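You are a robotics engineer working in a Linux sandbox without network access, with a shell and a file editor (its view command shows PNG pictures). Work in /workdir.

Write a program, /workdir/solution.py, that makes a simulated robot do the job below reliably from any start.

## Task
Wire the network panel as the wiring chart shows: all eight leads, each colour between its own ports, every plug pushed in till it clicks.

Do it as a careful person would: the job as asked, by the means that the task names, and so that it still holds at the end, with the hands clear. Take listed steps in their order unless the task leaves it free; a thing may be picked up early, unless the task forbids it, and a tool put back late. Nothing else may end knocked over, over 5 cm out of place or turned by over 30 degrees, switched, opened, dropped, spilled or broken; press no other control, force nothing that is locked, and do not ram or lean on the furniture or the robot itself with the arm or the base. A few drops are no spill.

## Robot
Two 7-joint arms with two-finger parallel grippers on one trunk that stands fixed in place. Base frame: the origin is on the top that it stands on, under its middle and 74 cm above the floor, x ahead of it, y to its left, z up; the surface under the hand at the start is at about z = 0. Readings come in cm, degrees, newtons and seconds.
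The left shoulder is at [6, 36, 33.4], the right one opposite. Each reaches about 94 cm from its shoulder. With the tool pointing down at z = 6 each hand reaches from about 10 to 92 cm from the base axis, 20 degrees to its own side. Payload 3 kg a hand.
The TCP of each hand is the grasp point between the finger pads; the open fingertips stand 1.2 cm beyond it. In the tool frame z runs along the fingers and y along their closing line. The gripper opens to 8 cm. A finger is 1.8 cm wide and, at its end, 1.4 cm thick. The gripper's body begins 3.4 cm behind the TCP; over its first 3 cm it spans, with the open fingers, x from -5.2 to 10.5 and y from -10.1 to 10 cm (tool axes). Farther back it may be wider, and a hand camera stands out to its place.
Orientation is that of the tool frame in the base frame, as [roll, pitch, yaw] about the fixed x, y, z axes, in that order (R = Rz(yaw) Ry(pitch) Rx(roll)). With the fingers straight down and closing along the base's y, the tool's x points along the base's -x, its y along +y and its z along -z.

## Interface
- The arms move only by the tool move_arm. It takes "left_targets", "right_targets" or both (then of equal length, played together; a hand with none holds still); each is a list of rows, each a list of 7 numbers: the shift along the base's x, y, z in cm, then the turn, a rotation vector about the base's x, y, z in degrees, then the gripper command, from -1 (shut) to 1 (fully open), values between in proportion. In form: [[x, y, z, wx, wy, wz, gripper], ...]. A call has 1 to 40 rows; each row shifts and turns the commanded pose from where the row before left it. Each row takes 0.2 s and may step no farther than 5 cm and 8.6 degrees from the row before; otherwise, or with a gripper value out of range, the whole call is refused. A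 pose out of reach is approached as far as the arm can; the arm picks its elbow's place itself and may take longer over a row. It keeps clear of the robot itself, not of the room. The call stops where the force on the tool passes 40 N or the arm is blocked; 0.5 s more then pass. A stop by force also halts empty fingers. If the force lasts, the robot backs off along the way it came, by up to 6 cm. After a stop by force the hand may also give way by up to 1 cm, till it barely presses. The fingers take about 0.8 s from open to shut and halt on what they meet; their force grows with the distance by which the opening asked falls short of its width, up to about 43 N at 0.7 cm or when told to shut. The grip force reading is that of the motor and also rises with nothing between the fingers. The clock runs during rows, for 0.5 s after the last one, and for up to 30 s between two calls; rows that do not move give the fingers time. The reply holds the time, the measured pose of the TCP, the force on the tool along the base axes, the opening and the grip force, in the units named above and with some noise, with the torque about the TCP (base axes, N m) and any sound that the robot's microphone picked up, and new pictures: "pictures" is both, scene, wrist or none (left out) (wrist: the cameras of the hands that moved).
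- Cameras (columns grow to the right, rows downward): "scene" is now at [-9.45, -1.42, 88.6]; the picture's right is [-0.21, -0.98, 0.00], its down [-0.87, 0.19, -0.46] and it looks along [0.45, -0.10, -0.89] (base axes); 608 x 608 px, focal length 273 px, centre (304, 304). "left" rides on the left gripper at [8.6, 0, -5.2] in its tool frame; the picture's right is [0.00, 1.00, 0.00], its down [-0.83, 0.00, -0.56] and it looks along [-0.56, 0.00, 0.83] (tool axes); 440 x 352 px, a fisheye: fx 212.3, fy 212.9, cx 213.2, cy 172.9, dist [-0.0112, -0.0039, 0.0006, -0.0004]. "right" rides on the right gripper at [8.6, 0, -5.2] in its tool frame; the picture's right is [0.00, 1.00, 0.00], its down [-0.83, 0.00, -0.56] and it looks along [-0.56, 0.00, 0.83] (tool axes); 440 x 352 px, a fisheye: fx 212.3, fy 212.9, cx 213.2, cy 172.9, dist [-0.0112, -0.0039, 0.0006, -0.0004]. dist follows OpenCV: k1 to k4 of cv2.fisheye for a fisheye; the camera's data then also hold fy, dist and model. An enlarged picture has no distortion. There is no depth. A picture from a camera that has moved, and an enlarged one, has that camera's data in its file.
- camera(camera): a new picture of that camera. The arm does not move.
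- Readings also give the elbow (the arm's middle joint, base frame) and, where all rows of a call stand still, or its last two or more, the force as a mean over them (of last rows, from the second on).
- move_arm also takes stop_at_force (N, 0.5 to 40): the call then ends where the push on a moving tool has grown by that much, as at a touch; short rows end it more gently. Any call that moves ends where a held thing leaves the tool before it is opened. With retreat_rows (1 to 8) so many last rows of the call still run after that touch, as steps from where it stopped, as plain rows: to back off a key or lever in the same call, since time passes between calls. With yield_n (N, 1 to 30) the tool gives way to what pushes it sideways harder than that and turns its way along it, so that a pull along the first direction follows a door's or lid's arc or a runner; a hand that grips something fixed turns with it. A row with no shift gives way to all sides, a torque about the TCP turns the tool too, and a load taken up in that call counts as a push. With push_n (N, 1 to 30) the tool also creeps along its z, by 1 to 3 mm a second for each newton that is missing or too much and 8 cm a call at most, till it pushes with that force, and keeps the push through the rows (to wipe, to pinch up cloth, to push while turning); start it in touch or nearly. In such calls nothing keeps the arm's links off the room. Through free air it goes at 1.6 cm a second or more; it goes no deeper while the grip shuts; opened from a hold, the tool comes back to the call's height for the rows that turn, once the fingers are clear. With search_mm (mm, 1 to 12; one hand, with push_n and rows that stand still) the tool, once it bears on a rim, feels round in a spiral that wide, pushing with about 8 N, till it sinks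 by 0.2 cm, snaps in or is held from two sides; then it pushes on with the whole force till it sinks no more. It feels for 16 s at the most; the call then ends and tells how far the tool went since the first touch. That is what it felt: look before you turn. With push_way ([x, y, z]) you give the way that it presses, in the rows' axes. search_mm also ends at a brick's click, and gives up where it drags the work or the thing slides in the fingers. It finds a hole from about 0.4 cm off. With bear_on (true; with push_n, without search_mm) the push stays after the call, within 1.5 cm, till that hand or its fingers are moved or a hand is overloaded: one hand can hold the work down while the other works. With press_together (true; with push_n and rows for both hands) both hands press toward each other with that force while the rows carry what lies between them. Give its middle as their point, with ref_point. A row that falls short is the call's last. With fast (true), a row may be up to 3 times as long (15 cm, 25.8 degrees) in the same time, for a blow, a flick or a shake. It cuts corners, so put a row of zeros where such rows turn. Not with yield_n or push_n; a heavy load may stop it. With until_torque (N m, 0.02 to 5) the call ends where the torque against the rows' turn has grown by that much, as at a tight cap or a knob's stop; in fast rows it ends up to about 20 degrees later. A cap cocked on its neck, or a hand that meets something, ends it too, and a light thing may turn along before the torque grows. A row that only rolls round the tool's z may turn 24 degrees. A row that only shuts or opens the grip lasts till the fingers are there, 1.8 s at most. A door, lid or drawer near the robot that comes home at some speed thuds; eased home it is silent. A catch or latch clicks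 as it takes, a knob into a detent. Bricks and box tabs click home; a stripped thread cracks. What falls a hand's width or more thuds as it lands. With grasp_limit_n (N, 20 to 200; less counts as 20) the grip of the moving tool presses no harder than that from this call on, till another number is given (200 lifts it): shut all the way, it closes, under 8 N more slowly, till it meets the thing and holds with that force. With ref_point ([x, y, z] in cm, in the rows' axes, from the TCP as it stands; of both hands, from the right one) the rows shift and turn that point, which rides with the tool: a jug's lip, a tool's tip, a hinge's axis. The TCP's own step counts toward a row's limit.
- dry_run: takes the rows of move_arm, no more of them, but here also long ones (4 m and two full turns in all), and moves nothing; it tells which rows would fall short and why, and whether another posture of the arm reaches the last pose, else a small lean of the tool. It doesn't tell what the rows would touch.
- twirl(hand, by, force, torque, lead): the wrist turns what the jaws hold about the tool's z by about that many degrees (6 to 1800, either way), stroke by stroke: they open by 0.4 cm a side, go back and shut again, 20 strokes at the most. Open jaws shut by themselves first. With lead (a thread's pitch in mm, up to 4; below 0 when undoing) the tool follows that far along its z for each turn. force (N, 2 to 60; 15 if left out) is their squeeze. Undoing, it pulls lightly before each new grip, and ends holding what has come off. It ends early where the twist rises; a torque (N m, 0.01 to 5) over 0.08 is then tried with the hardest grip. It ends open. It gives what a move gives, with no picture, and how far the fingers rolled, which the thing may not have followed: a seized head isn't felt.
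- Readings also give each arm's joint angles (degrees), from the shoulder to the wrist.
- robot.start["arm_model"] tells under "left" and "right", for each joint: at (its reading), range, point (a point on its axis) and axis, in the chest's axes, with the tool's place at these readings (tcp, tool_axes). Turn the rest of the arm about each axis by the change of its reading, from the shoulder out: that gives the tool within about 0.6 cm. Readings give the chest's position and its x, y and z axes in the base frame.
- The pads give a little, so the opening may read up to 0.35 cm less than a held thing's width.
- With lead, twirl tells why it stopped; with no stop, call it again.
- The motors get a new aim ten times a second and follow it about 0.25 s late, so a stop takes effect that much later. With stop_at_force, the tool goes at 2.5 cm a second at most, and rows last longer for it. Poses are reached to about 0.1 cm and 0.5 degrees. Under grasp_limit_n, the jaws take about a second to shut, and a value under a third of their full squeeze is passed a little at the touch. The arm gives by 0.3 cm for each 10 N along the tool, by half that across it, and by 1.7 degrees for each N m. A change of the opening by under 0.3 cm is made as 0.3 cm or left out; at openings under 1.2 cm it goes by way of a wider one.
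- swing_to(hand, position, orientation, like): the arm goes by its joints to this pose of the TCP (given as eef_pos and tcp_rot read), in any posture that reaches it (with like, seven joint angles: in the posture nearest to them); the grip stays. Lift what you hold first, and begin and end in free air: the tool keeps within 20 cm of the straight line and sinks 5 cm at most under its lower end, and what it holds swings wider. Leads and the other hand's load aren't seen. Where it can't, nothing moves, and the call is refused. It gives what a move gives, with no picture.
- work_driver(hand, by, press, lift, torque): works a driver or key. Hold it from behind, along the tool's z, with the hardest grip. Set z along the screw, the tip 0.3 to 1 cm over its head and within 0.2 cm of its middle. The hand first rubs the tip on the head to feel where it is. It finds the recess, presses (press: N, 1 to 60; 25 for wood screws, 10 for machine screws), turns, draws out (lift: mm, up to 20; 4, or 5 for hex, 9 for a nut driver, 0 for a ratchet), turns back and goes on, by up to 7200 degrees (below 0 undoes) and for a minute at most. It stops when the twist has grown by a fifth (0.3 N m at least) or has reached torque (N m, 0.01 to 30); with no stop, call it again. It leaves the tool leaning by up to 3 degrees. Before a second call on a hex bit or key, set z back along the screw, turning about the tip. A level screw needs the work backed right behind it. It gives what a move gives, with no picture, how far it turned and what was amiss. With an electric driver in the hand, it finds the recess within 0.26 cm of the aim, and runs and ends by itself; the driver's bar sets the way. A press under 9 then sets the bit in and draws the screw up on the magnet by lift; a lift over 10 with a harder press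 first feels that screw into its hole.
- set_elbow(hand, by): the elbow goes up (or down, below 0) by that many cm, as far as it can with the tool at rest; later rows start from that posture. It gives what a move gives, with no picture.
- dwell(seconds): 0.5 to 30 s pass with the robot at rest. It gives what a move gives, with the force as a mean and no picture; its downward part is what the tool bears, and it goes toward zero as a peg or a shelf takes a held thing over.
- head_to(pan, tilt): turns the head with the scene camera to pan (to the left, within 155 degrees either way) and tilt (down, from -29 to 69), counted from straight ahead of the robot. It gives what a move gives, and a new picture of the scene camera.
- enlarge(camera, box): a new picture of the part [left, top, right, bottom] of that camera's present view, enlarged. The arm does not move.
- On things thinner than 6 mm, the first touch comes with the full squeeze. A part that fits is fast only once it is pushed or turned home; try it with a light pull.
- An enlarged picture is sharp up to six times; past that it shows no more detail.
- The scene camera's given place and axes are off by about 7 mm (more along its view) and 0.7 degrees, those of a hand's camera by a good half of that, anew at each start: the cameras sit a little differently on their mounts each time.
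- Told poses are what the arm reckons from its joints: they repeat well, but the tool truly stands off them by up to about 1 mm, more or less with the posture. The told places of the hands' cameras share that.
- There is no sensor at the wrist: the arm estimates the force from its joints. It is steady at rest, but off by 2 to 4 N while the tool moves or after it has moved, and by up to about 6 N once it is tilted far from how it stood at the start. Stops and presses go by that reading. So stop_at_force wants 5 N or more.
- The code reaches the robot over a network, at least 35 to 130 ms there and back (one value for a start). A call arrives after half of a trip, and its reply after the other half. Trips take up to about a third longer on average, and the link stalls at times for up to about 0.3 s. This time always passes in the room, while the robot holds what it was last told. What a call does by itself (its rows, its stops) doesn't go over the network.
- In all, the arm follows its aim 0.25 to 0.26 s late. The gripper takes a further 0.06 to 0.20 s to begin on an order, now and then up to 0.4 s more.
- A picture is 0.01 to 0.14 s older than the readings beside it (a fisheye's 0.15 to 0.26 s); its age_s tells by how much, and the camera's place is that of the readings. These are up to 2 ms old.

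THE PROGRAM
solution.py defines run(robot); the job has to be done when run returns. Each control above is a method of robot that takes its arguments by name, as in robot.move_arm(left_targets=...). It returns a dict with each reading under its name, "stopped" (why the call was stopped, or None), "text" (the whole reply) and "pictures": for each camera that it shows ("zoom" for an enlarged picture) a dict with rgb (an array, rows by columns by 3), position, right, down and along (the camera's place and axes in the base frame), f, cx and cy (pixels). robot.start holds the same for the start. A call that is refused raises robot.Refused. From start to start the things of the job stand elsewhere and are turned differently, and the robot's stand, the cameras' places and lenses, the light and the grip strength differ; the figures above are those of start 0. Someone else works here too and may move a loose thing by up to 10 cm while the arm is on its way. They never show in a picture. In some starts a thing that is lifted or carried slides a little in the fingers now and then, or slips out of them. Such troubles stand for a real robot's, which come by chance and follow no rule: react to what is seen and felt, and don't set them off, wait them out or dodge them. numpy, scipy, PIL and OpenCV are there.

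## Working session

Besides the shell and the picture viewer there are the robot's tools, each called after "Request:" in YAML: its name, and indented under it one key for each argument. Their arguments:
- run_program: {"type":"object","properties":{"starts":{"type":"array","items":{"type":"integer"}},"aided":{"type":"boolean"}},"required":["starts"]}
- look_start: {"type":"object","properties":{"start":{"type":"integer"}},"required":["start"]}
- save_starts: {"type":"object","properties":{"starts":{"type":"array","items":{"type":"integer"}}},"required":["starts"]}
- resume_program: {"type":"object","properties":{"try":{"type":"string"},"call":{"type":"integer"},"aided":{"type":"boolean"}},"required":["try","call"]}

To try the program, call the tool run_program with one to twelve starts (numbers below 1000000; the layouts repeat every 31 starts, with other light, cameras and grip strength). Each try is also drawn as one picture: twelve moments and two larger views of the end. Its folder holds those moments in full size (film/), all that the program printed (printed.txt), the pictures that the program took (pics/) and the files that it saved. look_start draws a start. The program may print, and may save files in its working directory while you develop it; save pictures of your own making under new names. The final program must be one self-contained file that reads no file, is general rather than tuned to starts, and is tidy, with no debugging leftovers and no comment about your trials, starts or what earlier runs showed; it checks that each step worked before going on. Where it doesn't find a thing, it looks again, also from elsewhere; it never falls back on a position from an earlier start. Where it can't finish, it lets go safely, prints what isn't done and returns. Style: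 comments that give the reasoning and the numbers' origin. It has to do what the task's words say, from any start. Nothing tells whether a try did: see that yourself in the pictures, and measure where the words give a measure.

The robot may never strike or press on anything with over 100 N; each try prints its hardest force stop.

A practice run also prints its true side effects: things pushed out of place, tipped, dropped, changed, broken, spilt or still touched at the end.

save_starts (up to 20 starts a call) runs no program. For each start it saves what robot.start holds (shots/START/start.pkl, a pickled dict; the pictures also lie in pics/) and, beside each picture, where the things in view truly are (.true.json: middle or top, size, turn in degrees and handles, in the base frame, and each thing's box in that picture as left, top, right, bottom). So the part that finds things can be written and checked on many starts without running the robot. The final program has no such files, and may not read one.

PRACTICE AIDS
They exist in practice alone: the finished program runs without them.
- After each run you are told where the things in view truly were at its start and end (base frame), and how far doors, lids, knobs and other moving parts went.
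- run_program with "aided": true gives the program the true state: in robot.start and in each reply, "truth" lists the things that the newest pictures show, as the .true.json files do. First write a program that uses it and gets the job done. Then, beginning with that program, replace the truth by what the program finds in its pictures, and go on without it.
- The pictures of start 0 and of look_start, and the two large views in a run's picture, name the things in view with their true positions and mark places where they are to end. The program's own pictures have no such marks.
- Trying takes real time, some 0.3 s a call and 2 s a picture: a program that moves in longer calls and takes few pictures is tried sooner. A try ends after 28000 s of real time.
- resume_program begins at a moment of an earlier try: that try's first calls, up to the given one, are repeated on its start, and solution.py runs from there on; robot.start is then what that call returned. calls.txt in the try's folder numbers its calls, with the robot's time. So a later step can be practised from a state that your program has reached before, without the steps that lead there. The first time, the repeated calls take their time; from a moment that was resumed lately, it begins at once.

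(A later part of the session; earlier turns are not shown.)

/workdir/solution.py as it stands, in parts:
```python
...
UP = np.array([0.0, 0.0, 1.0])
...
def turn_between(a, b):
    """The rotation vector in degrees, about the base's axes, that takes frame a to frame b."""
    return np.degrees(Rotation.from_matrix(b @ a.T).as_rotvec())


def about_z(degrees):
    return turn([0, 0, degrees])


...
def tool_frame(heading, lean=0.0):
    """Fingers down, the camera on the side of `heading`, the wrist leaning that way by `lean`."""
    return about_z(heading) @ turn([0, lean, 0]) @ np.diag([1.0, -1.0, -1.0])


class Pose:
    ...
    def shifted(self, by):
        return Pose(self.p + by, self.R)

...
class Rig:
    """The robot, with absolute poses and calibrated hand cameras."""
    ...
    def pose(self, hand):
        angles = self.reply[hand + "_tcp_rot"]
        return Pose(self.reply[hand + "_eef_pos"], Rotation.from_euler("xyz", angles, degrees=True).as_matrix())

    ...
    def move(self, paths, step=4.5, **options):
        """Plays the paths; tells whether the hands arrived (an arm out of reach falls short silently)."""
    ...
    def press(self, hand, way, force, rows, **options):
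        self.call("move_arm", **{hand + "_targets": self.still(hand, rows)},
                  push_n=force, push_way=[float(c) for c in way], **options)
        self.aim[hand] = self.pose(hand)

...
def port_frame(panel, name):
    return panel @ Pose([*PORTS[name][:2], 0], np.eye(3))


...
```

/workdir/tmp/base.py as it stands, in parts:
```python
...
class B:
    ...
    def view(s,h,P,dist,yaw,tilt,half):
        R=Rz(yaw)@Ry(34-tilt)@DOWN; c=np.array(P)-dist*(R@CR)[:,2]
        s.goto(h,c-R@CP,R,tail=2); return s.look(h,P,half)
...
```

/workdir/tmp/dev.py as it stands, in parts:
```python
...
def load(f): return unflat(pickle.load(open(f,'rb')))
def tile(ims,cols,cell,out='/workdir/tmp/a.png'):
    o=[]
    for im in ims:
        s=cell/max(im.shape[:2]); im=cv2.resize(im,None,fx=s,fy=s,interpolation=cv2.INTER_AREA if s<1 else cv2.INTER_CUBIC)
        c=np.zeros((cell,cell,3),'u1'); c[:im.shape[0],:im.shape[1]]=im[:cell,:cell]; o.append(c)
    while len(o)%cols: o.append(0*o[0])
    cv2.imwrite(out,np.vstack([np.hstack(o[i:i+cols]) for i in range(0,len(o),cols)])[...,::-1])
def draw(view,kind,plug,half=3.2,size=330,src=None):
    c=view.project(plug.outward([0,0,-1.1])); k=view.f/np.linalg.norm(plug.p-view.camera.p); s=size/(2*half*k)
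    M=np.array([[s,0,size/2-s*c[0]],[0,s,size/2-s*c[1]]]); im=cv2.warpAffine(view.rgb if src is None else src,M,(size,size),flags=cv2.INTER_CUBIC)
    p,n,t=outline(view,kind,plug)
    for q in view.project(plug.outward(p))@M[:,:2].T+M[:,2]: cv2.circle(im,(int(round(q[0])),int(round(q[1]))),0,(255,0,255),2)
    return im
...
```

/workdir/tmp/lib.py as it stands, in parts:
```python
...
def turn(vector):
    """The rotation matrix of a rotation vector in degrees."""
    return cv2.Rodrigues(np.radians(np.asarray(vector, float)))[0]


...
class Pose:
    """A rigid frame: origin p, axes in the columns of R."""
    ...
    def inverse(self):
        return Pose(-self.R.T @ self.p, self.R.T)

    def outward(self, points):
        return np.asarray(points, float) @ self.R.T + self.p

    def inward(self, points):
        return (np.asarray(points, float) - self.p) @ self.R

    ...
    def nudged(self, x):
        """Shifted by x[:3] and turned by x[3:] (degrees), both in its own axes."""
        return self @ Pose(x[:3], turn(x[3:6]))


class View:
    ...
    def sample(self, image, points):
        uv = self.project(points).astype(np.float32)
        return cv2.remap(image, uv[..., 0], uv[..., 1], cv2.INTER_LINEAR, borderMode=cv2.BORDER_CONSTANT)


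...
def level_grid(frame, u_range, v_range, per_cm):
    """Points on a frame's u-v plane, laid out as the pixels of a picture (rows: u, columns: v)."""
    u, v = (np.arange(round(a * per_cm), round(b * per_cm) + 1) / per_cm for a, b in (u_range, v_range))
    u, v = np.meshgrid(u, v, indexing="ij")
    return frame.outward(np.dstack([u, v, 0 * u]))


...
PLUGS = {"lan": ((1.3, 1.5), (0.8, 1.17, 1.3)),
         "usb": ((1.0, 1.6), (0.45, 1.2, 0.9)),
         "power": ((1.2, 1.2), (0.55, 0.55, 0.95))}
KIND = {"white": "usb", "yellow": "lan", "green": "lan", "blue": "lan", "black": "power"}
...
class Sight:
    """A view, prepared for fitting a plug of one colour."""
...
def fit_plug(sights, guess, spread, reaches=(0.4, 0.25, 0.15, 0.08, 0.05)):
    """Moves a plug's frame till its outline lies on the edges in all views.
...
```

View /workdir/runs/013_start2/film.png

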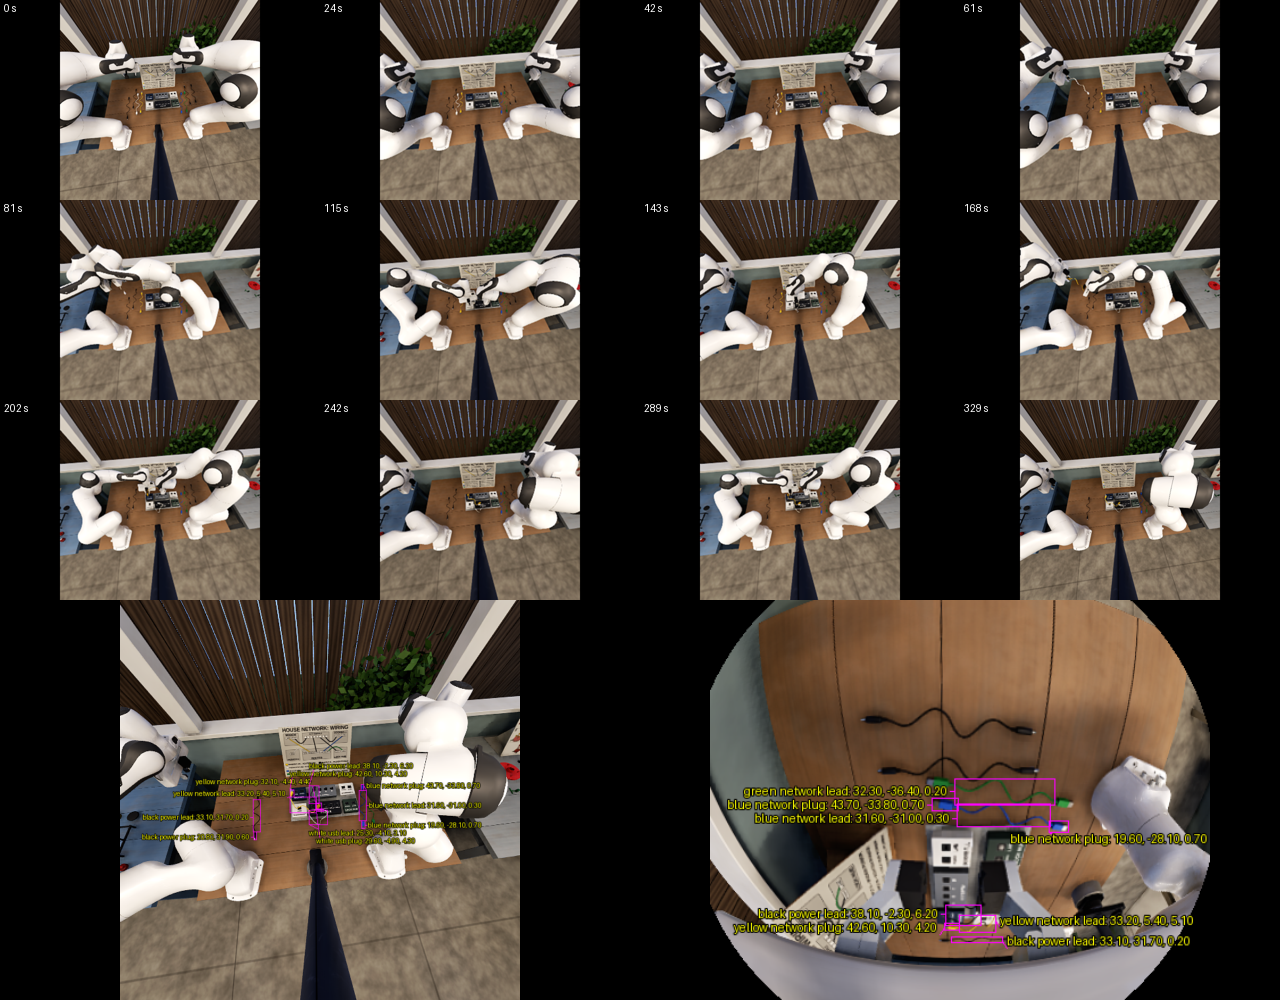

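```bash
cd /workdir
cat > tmp/t5.py <<'E'
from dev import *
np.set_printoptions(linewidth=200,suppress=True)
L=load('runs/013_start2/log.pkl'); ims=[]
def dgrip(g):
    t = g.inward([0,0,0]); return f"alpha {np.degrees(np.arctan2(g.R[0,2], g.R[2,2])):.1f} roll {np.degrees(g.R[1,2]):.1f} twist {np.degrees(np.arcsin(g.R[1,0])):.1f} tcp {t.round(2)}"
for c,vs,ps,T in L['g']:
    if len(vs)==4:
        q=ps[0]; si=[Sight(v,c) for v in vs[:2]]; X=[];Y=[]
        for h in np.arange(4,11.1,1):
            g=level_grid(q@Pose([0,0,-h],np.eye(3)),(-3,3),(-3,3),20)
            sc=np.prod([s.view.sample(cv2.GaussianBlur(s.like,(0,0),4),g) for s in si],0); i,j=np.unravel_index(sc.argmax(),sc.shape)
            X.append(i/20-3); Y.append(j/20-3)
        print(c,'x',np.round(X,2),'y',np.round(Y,2))
        ims+=[vs[0].rgb,vs[1].rgb]
tile(ims,6,280)
E
python tmp/t5.py
```

```text
white x [ 1.5  -0.25 -0.3  -0.3  -0.2  -0.95  0.55  2.8 ] y [ 0.    0.65  1.05  1.1   0.75 -0.15  3.    2.25]
white x [ 1.2  -0.15 -2.8  -2.   -2.3  -1.25 -0.8   0.45] y [-0.15  0.5  -0.8  -1.2   2.8   2.95  3.    2.85]
yellow x [ 1.65 -0.3  -0.5  -0.6  -0.75 -0.8   0.65  2.55] y [-0.1   0.65  1.1   1.1   0.6  -0.1  -0.1   0.05]
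yellow x [ 1.25 -0.35 -0.55 -0.7  -1.15 -1.2  -1.1   0.9 ] y [-0.1   0.7   1.05  1.    0.15 -0.8  -1.55 -1.15]
black x [-3.   -2.25 -1.05  0.5  -0.8  -1.15  3.    2.8 ] y [ 1.95  1.65  1.2   0.5   0.55 -0.3  -0.45  2.3 ]
black x [-0.1  -0.35 -0.65 -3.   -2.45 -1.3  -0.75  2.7 ] y [ 0.15  0.65  1.   -0.2  -0.9  -1.25 -1.55  2.85]
```

View /workdir/tmp/a.png

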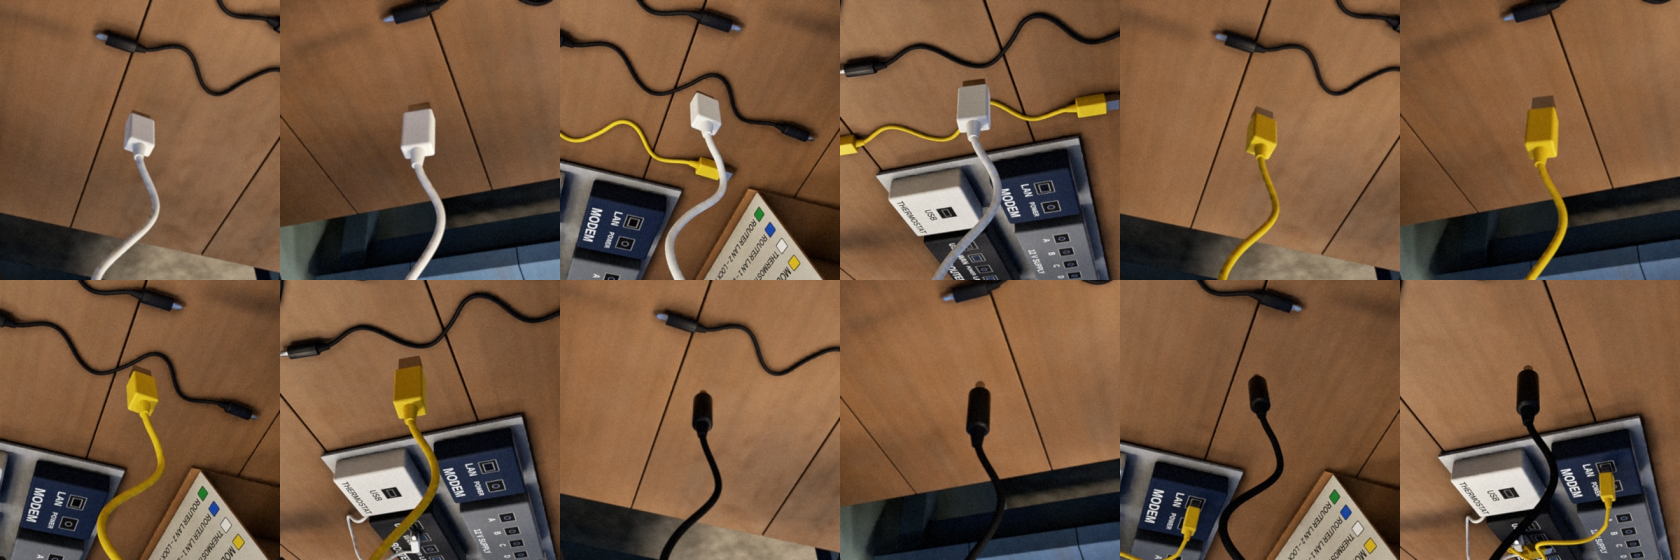

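```bash
cd /workdir; cat > tmp/t6.py <<'E'
from dev import *
np.set_printoptions(linewidth=200,suppress=True)
L=load('runs/013_start2/log.pkl'); ims=[]
GRIP = Pose(np.zeros(3), turn([0, 33, 0])) @ Pose([-0.25, 0, 2.05], np.eye(3))
def dgrip(g,L):
    t = g.inward([0,0,0]); return f"alpha {np.degrees(np.arctan2(g.R[0,2], g.R[2,2])):.1f} roll {np.degrees(g.R[1,2]):.1f} tcp {t.round(2)} tip {GRIP.inward(g.outward([0,0,L])).round(2)}"
for i,(c,vs,ps,T) in enumerate(L['g']):
    if T is None: continue
    v=vs[-1]; si=[Sight(v,c)]; out=[]
    for d in ([0,0,0,0,0,0],[-.5,0,0,0,5,0],[.3,0,0,0,-5,0]):
        g,ql=fit_plug(si,T@GRIP.nudged(d),[1,.05,1,1,15,.3],(0.4,0.25,0.15,0.08,0.08,0.05,.04)); out.append((ql,g))
    for ql,g in out: 
        if ql>.2: print(i,c,len(vs),dgrip(T.inverse()@g,PLUGS[KIND[c]][1][2]),round(ql,2))
    if i in (0,1,5,7,8,14,15,19): ims.append(draw(v,KIND[c],max(out,key=lambda o:o[0])[1],2.7,480))
tile(ims,4,480)
E
python tmp/t6.py
```

```text
0 white 4 alpha 29.6 roll -0.5 tcp [ 0.64  0.02 -2.31] tip [-0.58 -0.05  1.11] 0.34
0 white 4 alpha 30.0 roll -0.6 tcp [ 0.74  0.01 -2.33] tip [-0.65 -0.04  1.13] 0.29
0 white 4 alpha 28.8 roll -0.4 tcp [ 0.53  0.03 -2.29] tip [-0.51 -0.05  1.09] 0.33
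1 white 1 alpha 31.3 roll 0.1 tcp [ 0.68  0.01 -2.33] tip [-0.53 -0.01  1.16] 0.39
1 white 1 alpha 30.4 roll 0.2 tcp [ 0.68  0.02 -2.34] tip [-0.58 -0.01  1.16] 0.38
1 white 1 alpha 29.5 roll 0.0 tcp [ 0.62  0.01 -2.34] tip [-0.57 -0.01  1.15] 0.39
3 white 1 alpha 28.5 roll -0.0 tcp [-0.63 -0.02 -2.08] tip [0.64 0.02 0.97] 0.21
3 white 1 alpha 28.1 roll -0.1 tcp [-0.67 -0.02 -2.06] tip [0.67 0.02 0.96] 0.21
5 white 1 alpha 33.8 roll 0.0 tcp [ 0.55 -0.06 -2.21] tip [-0.25  0.06  1.07] 0.42
5 white 1 alpha 34.1 roll 0.2 tcp [ 0.6  -0.05 -2.23] tip [-0.3   0.06  1.09] 0.42
5 white 1 alpha 33.7 roll 0.1 tcp [ 0.56 -0.05 -2.22] tip [-0.28  0.06  1.08] 0.42
7 yellow 4 alpha 33.8 roll 0.0 tcp [ 0.52  0.01 -2.06] tip [-0.23 -0.01  1.31] 0.66
7 yellow 4 alpha 33.9 roll 0.0 tcp [ 0.53  0.01 -2.06] tip [-0.22 -0.01  1.32] 0.66
7 yellow 4 alpha 33.7 roll 0.0 tcp [ 0.51  0.01 -2.06] tip [-0.23 -0.01  1.31] 0.66
8 yellow 1 alpha 33.6 roll 0.1 tcp [ 0.53  0.07 -2.11] tip [-0.24 -0.06  1.37] 0.63
8 yellow 1 alpha 33.5 roll 0.1 tcp [ 0.53  0.07 -2.11] tip [-0.25 -0.06  1.37] 0.62
8 yellow 1 alpha 33.5 roll 0.1 tcp [ 0.53  0.07 -2.11] tip [-0.25 -0.06  1.37] 0.63
9 yellow 4 alpha 39.4 roll -0.9 tcp [ 2.01 -0.13 -1.87] tip [-1.4   0.08  1.33] 0.49
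9 yellow 4 alpha 44.6 roll -0.7 tcp [ 2.21 -0.12 -1.66] tip [-1.32  0.08  1.29] 0.54
9 yellow 4 alpha 35.1 roll -1.0 tcp [ 2.01 -0.13 -1.99] tip [-1.64  0.07  1.31] 0.51
10 yellow 1 alpha 32.1 roll -1.4 tcp [ 1.71 -0.06 -2.04] tip [-1.51 -0.01  1.27] 0.55
10 yellow 1 alpha 32.9 roll -1.3 tcp [ 1.76 -0.06 -2.03] tip [-1.52 -0.02  1.28] 0.54
10 yellow 1 alpha 31.5 roll -1.3 tcp [ 1.6  -0.07 -2.04] tip [-1.44 -0.01  1.25] 0.51
12 yellow 1 alpha 34.7 roll 0.1 tcp [ 0.62 -0.04 -2.09] tip [-0.27  0.05  1.36] 0.55
12 yellow 1 alpha 34.9 roll 0.1 tcp [ 0.64 -0.04 -2.09] tip [-0.27  0.05  1.36] 0.55
12 yellow 1 alpha 27.0 roll 0.1 tcp [ 0.52 -0.04 -2.13] tip [-0.62  0.04  1.31] 0.58
14 black 4 alpha 30.3 roll -0.3 tcp [ 0.56  0.02 -1.97] tip [-0.45 -0.04  0.84] 0.41
14 black 4 alpha 30.1 roll -0.3 tcp [ 0.57  0.03 -1.97] tip [-0.47 -0.04  0.84] 0.41
14 black 4 alpha 29.9 roll -0.3 tcp [ 0.56  0.02 -1.97] tip [-0.47 -0.04  0.84] 0.41
15 black 1 alpha 29.5 roll -0.1 tcp [ 0.59  0.01 -2.03] tip [-0.53 -0.02  0.89] 0.42
15 black 1 alpha 29.6 roll -0.1 tcp [ 0.61  0.01 -2.03] tip [-0.53 -0.02  0.89] 0.42
15 black 1 alpha 29.2 roll -0.1 tcp [ 0.58  0.01 -2.03] tip [-0.52 -0.02  0.88] 0.42
16 black 4 alpha 22.9 roll 0.4 tcp [-1.56  0.03 -1.35] tip [ 1.39 -0.02  0.48] 0.25
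19 black 1 alpha 31.2 roll 0.1 tcp [ 0.54 -0.02 -1.99] tip [-0.39  0.03  0.87] 0.45
19 black 1 alpha 31.4 roll 0.1 tcp [ 0.57 -0.02 -1.99] tip [-0.4   0.03  0.87] 0.45
19 black 1 alpha 30.9 roll 0.1 tcp [ 0.53 -0.02 -1.99] tip [-0.39  0.03  0.87] 0.44
```

View /workdir/tmp/a.png

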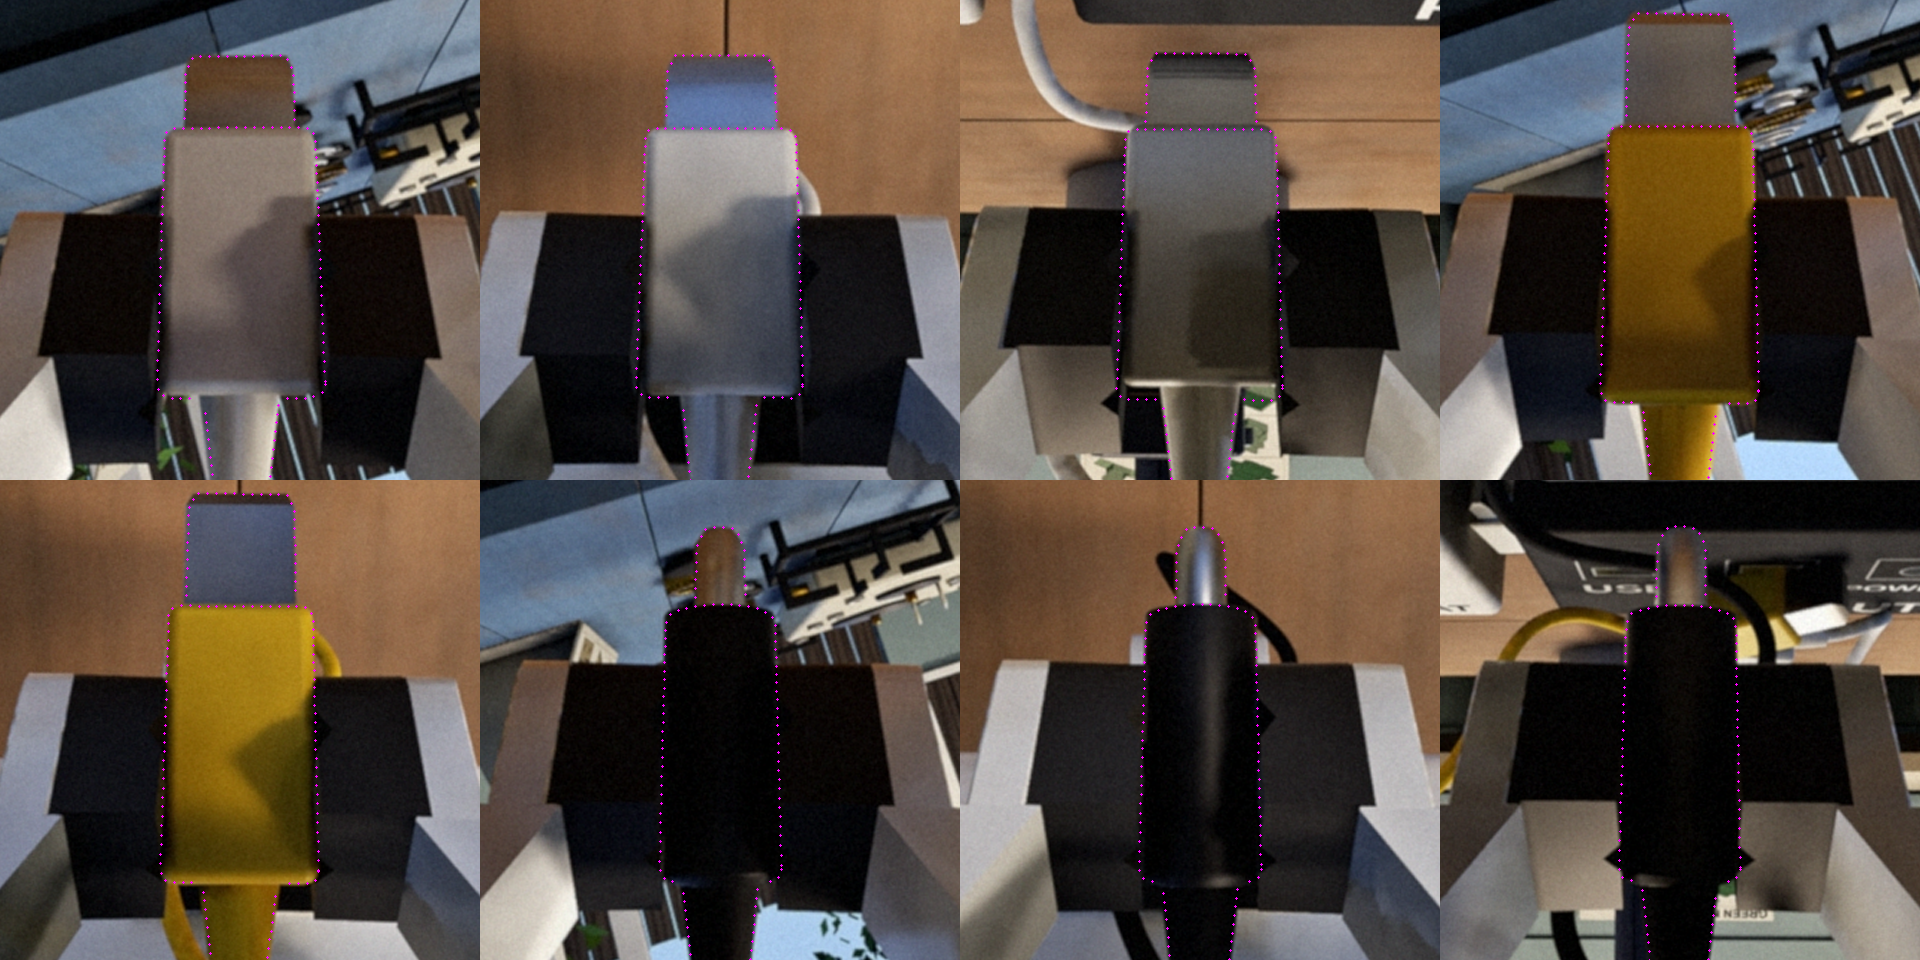

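```bash
cd /workdir; sed -n 95,125p runs/013_start2/calls.txt | awk '{printf "%s:%s%s ",$1,$2,substr($4,1,1)}'; cat >> src/x0.py <<'E'
def resumed(robot):
    st = dict(robot.start); st['pictures'] = {}
    for c in ('left', 'right', 'scene'):
        r = robot.camera(camera=c); st['pictures'][c] = r['pictures'][c]
    r = robot.dwell(seconds=.5); st.update({k: v for k, v in r.items() if k != 'pictures'}); robot.start = st
    return st
def dgrip(g):
    t = g.inward([0,0,0]); return f"alpha {np.degrees(np.arctan2(g.R[0,2], g.R[2,2])):.1f} roll {np.degrees(g.R[1,2]):.1f} twist {np.degrees(np.arcsin(g.R[1,0])):.1f} tcp {t.round(2)}"
def mkgrip(al, d, h): return Pose(np.zeros(3), turn([0, al, 0])) @ Pose([-d, 0, h], np.eye(3))
E
cat > src/x3.py <<'E'
def run(robot):
    resumed(robot); rig = Rig(robot); h = 'right'; rig.opening[h] = 0
    panel = Pose([32.57, -8.45, 3.36], about_z(-1.15)); seat = port_frame(panel, 'ROUTER WAN') @ Pose(np.zeros(3), tool_frame(0)); L = 1.3
    grip = mkgrip(33.7, .35, 2.1)
    def rel():
        p = seat.inverse() @ rig.pose(h) @ grip
        return f"{p.outward([0, 0, L]).round(2)} {turn_between(np.eye(3), p.R).round(1)} F{rig.reply[h+'_ft_force']} t{rig.reply['clock']} {rig.sounds}"
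    def depth(): return (seat.inverse() @ rig.pose(h) @ grip).outward([0, 0, L])[2]
    trials = [('Y', 0,0,0,0), ('Y', .15,0,0,0), ('Y', -.15,0,0,0), ('Y', 0,.15,0,0), ('Y', .3,0,0,0), ('Y', -.3,.1,0,0), ('Y', 0,0,4,0), ('Y', 0,0,-4,0), ('Y', 0,0,0,4),
              ('S', 0,0,0,0), ('S', .2,0,0,0), ('S', -.2,.1,0,0), ('S', .1,0,-4,2)]
    for mode, du, dv, da, dt in trials:
        tip = Pose([0, 0, L], np.eye(3))
        G = seat @ Pose([du, dv, -.2], turn([0, da, dt])) @ tip.inverse() @ grip.inverse()
        rig.move({h: [G.shifted(.8*UP), G]}, step=1.5); rig.sounds.clear(); print(mode, du, dv, da, dt, rel())
        if mode == 'Y':
            rig.press(h, -UP, 20, 8, yield_n=3); print('    yield', rel())
        if not rig.sounds and depth() < .3:
            rig.press(h, -UP, 20, 4, search_mm=4); print('    search', rel())
        for i in range(2):
            if rig.sounds: break
            rig.press(h, -UP, 22, 8, yield_n=3); print('    yield', rel())
        rig.move({h: [rig.pose(h).shifted(2*UP)]}, step=.7)
E
cat src/[a-w]_*.py src/x0.py src/x3.py > solution.py
```

```text
95:184.3m 96:184.4e 97:186.5m 98:191.5m 99:191.6e 100:193.0m 101:197.4m 102:199.6m 103:201.8m 104:204.0m 105:204.1e 106:206.3m 107:210.8m 108:214.2m 109:214.2e 110:215.7m 111:227.7m 112:229.9m 113:232.1m 114:234.2m 115:234.3e 116:237.6m 117:242.2m 118:242.3e 119:242.4e 120:245.8m 121:247.6m 122:249.2m 123:254.4m 124:258.6m 125:258.7e 
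```

Request:
resume_program:
  try: "013_start2"
  call: 108

```text
start 2: the program ran to its end; ended at 366 s after 72 calls; force stops 1, the hardest at 40 N; side effects: np yellow lead a is still touched; np yellow lead is still touched; picture: runs/014_start2/film.png
truly, at the start (base frame, cm): yellow network lead middle [38.0, 16.5, 0.2]; yellow network plug middle [25.6, 17.4, 0.7], turned -94.0 degrees; yellow network plug middle [50.3, 15.6, 0.7], turned -94.0 degrees; white usb lead middle [37.1, 21.2, 0.2]; white usb plug middle [24.8, 21.9, 0.5], turned -93.0 degrees; white usb plug middle [49.2, 20.5, 0.5], turned -93.0 degrees; black power lead middle [44.4, 24.4, 0.2]; black power plug middle [32.3, 25.9, 0.6], turned -97.0 degrees; black power plug middle [56.5, 22.8, 0.6], turned -97.0 degrees; black power lead middle [33.1, 31.7, 0.2]; black power plug middle [20.8, 31.9, 0.6], turned -91.0 degrees; black power plug middle [45.2, 31.4, 0.6], turned -91.0 degrees; blue network lead middle [31.6, -31.0, 0.3]; blue network plug middle [19.6, -28.1, 0.7], turned -103.0 degrees; blue network plug middle [43.7, -33.8, 0.7], turned -103.0 degrees; green network lead middle [32.3, -36.4, 0.2]
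truly, at the end (base frame, cm): yellow network lead middle [36.3, 1.6, 9.8]; yellow network plug middle [32.6, -5.0, 6.4], turned 89.0 degrees; yellow network plug middle [43.8, 7.6, 5.3], turned -90.0 degrees; white usb lead middle [26.0, -4.0, 3.1]; white usb plug middle [31.2, -4.3, 4.3], turned 80.0 degrees; black power lead middle [44.5, 24.4, 0.2]; black power plug middle [32.3, 25.9, 0.6], turned -97.0 degrees; black power plug middle [56.6, 22.8, 0.6], turned -97.0 degrees; black power lead middle [33.1, 31.7, 0.2]; black power plug middle [20.8, 31.9, 0.6], turned -91.0 degrees; black power plug middle [45.2, 31.4, 0.6], turned -91.0 degrees; blue network lead middle [31.6, -31.0, 0.3]; blue network plug middle [19.6, -28.1, 0.7], turned -103.0 degrees; blue network plug middle [43.7, -33.8, 0.7], turned -103.0 degrees; green network lead middle [32.3, -36.4, 0.2]; green network plug middle [20.1, -34.3, 0.7], turned -100.0 degrees
0 []
    yield [-0.05 -0.08  1.21] [ 2.  -1.4  0.2] F[0.2, 0.9, 21.2] t283.2 []
Y -0.3 0.1 0 0 [-0.29  0.03 -0.19] [ 0.2 -0.1 -0.1] F[2.7, 2.2, -0.6] t285.8 []
    yield [-0.04 -0.02  1.08] [ 0.3 -0.1  0.1] F[3.2, 1.5, 18.1] t288.0 []
    yield [-0.04 -0.02  1.09] [ 0.5 -0.2 -0. ] F[2.3, 0.9, 20.9] t290.2 []
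    yield [-0.05 -0.02  1.1 ] [ 0.5 -0.3 -0. ] F[1.5, 0.4, 24.4] t292.4 []
Y 0 0 4 0 [-0.02  0.01 -0.2 ] [-0.2  4.   0.2] F[1.6, 1.3, 0.9] t294.9 []
    yield [-0.03 -0.04  0.84] [-0.3  3.4 -0.1] F[-0.6, 0.8, 19.4] t297.1 []
    yield [-0.03 -0.04  0.88] [-0.3  3.4 -0.1] F[0.6, 0.1, 21.2] t299.3 []
    yield [-0.02 -0.04  0.92] [-0.3  3.4 -0.1] F[0.9, -0.1, 21.4] t301.5 []
Y 0 0 -4 0 [-0.04  0.05 -0.25] [-0.1 -4.1 -0.1] F[2.4, 1.4, 0.0] t304.1 []
    yield [-0.08 -0.04  0.92] [-0.1 -4.5 -0.1] F[-1.5, 0.6, 17.7] t306.3 []
    yield [-0.11 -0.04  1.01] [-0.1 -4.4 -0.1] F[-0.4, 0.0, 20.9] t308.5 []
    yield [-0.13 -0.04  1.17] [-0.1 -4.2 -0.1] F[-0.8, -0.1, 20.8] t310.7 []
Y 0 0 0 4 [-0.02  0.03 -0.19] [-0.2  0.2  4.2] F[1.2, 1.2, 0.6] t313.3 []
    yield [-0.07 -0.02  0.38] [ 0.  -0.6  3.3] F[-1.4, 1.1, 21.2] t315.4 []
    yield [-0.07 -0.02  0.38] [ 0.  -0.6  3.2] F[-1.2, 1.1, 21.4] t317.6 []
    yield [-0.07 -0.02  0.38] [ 0.  -0.6  3.2] F[-1.2, 1.0, 21.2] t319.8 []
S 0 0 0 0 [ 0.   -0.08 -0.24] [0.2 0.  0.2] F[1.9, 1.6, -0.6] t322.4 []
    search [-0.05 -0.04  1.1 ] [ 0.6 -0.9 -0.1] F[2.5, 1.4, 0.9] t326.1 []
    yield [-0.07 -0.02  1.14] [ 1.3 -2.  -0.1] F[-0.6, 1.1, 20.8] t328.3 []
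    yield [-0.07 -0.03  1.15] [ 1.4 -1.9 -0.1] F[1.0, 0.9, 21.1] t330.5 []
S 0.2 0 0 0 [ 0.18 -0.01 -0.21] [-0.2  0.1  0. ] F[2.2, 2.1, 0.3] t333.1 []
    search [-0.04 -0.06  1.16] [ 0.3 -1.7  0.1] F[1.5, 0.2, 1.1] t337.1 []
    yield [-0.05 -0.06  1.17] [ 0.4 -2.2 -0.1] F[-0.6, 0.3, 21.2] t339.3 []
    yield [-0.05 -0.06  1.18] [ 0.4 -2.2 -0.1] F[-0.8, 0.2, 21.4] t341.5 []
S -0.2 0.1 0 0 [-0.18  0.1  -0.19] [0.1 0.1 0.1] F[2.5, 1.6, -0.5] t344.1 []
    search [-0.04 -0.05  1.12] [ 0.7 -0.4  0.2] F[2.2, 1.3, 0.5] t347.9 []
    yield [-0.04 -0.08  1.16] [ 1.3 -2.  -0.1] F[-0.6, -2.0, 24.0] t350.1 []
    yield [-0.03 -0.08  1.17] [ 1.4 -1.8 -0.1] F[2.1, -1.9, 20.1] t352.3 []
S 0.1 0 -4 2 [ 0.14 -0.02 -0.19] [-0.  -3.8  1.8] F[1.8, 1.2, 0.2] t355.0 []
    search [-0.06 -0.04  0.77] [ 0.5 -5.1  0. ] F[2.0, 1.5, 0.6] t360.1 []
    yield [-0.07 -0.05  0.79] [ 0.5 -5.6  0. ] F[0.1, 1.4, 21.5] t362.2 []
    yield [-0.08 -0.03  0.81] [ 0.5 -5.6  0. ] F[0.1, 1.4, 21.2] t364.4 []
```

```bash
cd /workdir; cat $(ls -d runs/014*)/printed.txt | cut -c1-150
```

```text
Y 0 0 0 0 [ 0.03  0.   -0.26] [-0.  -0.1 -0.1] F[2.5, 0.9, 1.2] t216.9 []
    yield [ 0.2  -0.08 -0.22] [ 0.2 -0.2 -0.2] F[2.9, 0.2, 19.8] t219.1 []
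    search [-0.03 -0.02  0.87] [-0.9  2.4 -0.1] F[2.0, 2.4, 1.0] t232.7 []
    yield [-0.03 -0.04  0.92] [-0.7  2.2 -0.1] F[-0.1, 1.2, 20.6] t234.9 []
    yield [-0.02 -0.05  0.92] [-0.6  2.2 -0.1] F[-0.9, 0.6, 24.3] t237.1 []
Y 0.15 0 0 0 [ 0.15 -0.04 -0.25] [ 0.2 -0.2 -0.1] F[2.3, 1.0, -0.6] t239.7 []
    yield [-0.03 -0.04  1.08] [ 0.2 -0.5 -0.4] F[-0.1, 0.8, 18.0] t241.9 []
    yield [-0.03 -0.04  1.08] [ 0.3 -0.5 -0.4] F[1.3, -0.3, 20.7] t244.1 []
    yield [-0.02 -0.04  1.08] [ 0.3 -0.4 -0.4] F[1.4, -0.1, 20.7] t246.3 []
Y -0.15 0 0 0 [-0.17 -0.   -0.17] [ 0.2 -0.1 -0.2] F[2.5, 1.3, -0.8] t248.9 []
    yield [-0.04 -0.05  1.07] [ 0.4 -0.  -0.4] F[0.9, -2.2, 22.1] t251.1 []
    yield [-0.04 -0.05  1.08] [ 0.6 -0.  -0.4] F[1.1, 0.4, 21.4] t253.2 []
    yield [-0.04 -0.05  1.08] [ 0.6 -0.  -0.4] F[1.0, 0.5, 21.5] t255.4 []
Y 0 0.15 0 0 [ 0.02  0.18 -0.18] [-0.2 -0.2  0.1] F[2.9, 0.9, 0.4] t258.0 []
    yield [0.01 0.17 0.09] [-0.9 -0.8  0. ] F[0.4, 1.2, 18.4] t260.2 []
    search [-0.07 -0.05  1.06] [ 0.5  0.2 -0.3] F[2.8, -0.8, 1.3] t265.1 []
    yield [-0.06 -0.06  1.08] [ 0.7 -0.  -0.4] F[0.4, -1.0, 21.8] t267.3 []
    yield [-0.06 -0.06  1.08] [ 0.7 -0.  -0.4] F[0.4, -1.2, 22.0] t269.5 []
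Y 0.3 0 0 0 [ 0.31  0.01 -0.26] [-0.2  0.4 -0.3] F[2.1, 1.9, 0.1] t272.1 []
    yield [ 0.31 -0.01  0.1 ] [ 0.   0.1 -0.3] F[0.3, 1.0, 18.4] t274.3 []
    search [-0.05 -0.07  1.16] [ 1.7 -0.7  0.4] F[1.4, 1.3, 1.6] t278.8 []
    yield [-0.05 -0.08  1.2 ] [ 2.  -1.3  0.1] F[0.4, 1.2, 21.0] t281.0 []
    yield [-0.05 -0.08  1.21] [ 2.  -1.4  0.2] F[0.2, 0.9, 21.2] t283.2 []
Y -0.3 0.1 0 0 [-0.29  0.03 -0.19] [ 0.2 -0.1 -0.1] F[2.7, 2.2, -0.6] t285.8 []
    yield [-0.04 -0.02  1.08] [ 0.3 -0.1  0.1] F[3.2, 1.5, 18.1] t288.0 []
    yield [-0.04 -0.02  1.09] [ 0.5 -0.2 -0. ] F[2.3, 0.9, 20.9] t290.2 []
    yield [-0.05 -0.02  1.1 ] [ 0.5 -0.3 -0. ] F[1.5, 0.4, 24.4] t292.4 []
Y 0 0 4 0 [-0.02  0.01 -0.2 ] [-0.2  4.   0.2] F[1.6, 1.3, 0.9] t294.9 []
    yield [-0.03 -0.04  0.84] [-0.3  3.4 -0.1] F[-0.6, 0.8, 19.4] t297.1 []
    yield [-0.03 -0.04  0.88] [-0.3  3.4 -0.1] F[0.6, 0.1, 21.2] t299.3 []
    yield [-0.02 -0.04  0.92] [-0.3  3.4 -0.1] F[0.9, -0.1, 21.4] t301.5 []
Y 0 0 -4 0 [-0.04  0.05 -0.25] [-0.1 -4.1 -0.1] F[2.4, 1.4, 0.0] t304.1 []
    yield [-0.08 -0.04  0.92] [-0.1 -4.5 -0.1] F[-1.5, 0.6, 17.7] t306.3 []
    yield [-0.11 -0.04  1.01] [-0.1 -4.4 -0.1] F[-0.4, 0.0, 20.9] t308.5 []
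    yield [-0.13 -0.04  1.17] [-0.1 -4.2 -0.1] F[-0.8, -0.1, 20.8] t310.7 []
Y 0 0 0 4 [-0.02  0.03 -0.19] [-0.2  0.2  4.2] F[1.2, 1.2, 0.6] t313.3 []
    yield [-0.07 -0.02  0.38] [ 0.  -0.6  3.3] F[-1.4, 1.1, 21.2] t315.4 []
    yield [-0.07 -0.02  0.38] [ 0.  -0.6  3.2] F[-1.2, 1.1, 21.4] t317.6 []
    yield [-0.07 -0.02  0.38] [ 0.  -0.6  3.2] F[-1.2, 1.0, 21.2] t319.8 []
S 0 0 0 0 [ 0.   -0.08 -0.24] [0.2 0.  0.2] F[1.9, 1.6, -0.6] t322.4 []
    search [-0.05 -0.04  1.1 ] [ 0.6 -0.9 -0.1] F[2.5, 1.4, 0.9] t326.1 []
    yield [-0.07 -0.02  1.14] [ 1.3 -2.  -0.1] F[-0.6, 1.1, 20.8] t328.3 []
    yield [-0.07 -0.03  1.15] [ 1.4 -1.9 -0.1] F[1.0, 0.9, 21.1] t330.5 []
S 0.2 0 0 0 [ 0.18 -0.01 -0.21] [-0.2  0.1  0. ] F[2.2, 2.1, 0.3] t333.1 []
    search [-0.04 -0.06  1.16] [ 0.3 -1.7  0.1] F[1.5, 0.2, 1.1] t337.1 []
    yield [-0.05 -0.06  1.17] [ 0.4 -2.2 -0.1] F[-0.6, 0.3, 21.2] t339.3 []
    yield [-0.05 -0.06  1.18] [ 0.4 -2.2 -0.1] F[-0.8, 0.2, 21.4] t341.5 []
S -0.2 0.1 0 0 [-0.18  0.1  -0.19] [0.1 0.1 0.1] F[2.5, 1.6, -0.5] t344.1 []
    search [-0.04 -0.05  1.12] [ 0.7 -0.4  0.2] F[2.2, 1.3, 0.5] t347.9 []
    yield [-0.04 -0.08  1.16] [ 1.3 -2.  -0.1] F[-0.6, -2.0, 24.0] t350.1 []
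    yield [-0.03 -0.08  1.17] [ 1.4 -1.8 -0.1] F[2.1, -1.9, 20.1] t352.3 []
S 0.1 0 -4 2 [ 0.14 -0.02 -0.19] [-0.  -3.8  1.8] F[1.8, 1.2, 0.2] t355.0 []
    search [-0.06 -0.04  0.77] [ 0.5 -5.1  0. ] F[2.0, 1.5, 0.6] t360.1 []
    yield [-0.07 -0.05  0.79] [ 0.5 -5.6  0. ] F[0.1, 1.4, 21.5] t362.2 []
    yield [-0.08 -0.03  0.81] [ 0.5 -5.6  0. ] F[0.1, 1.4, 21.2] t364.4 []
```

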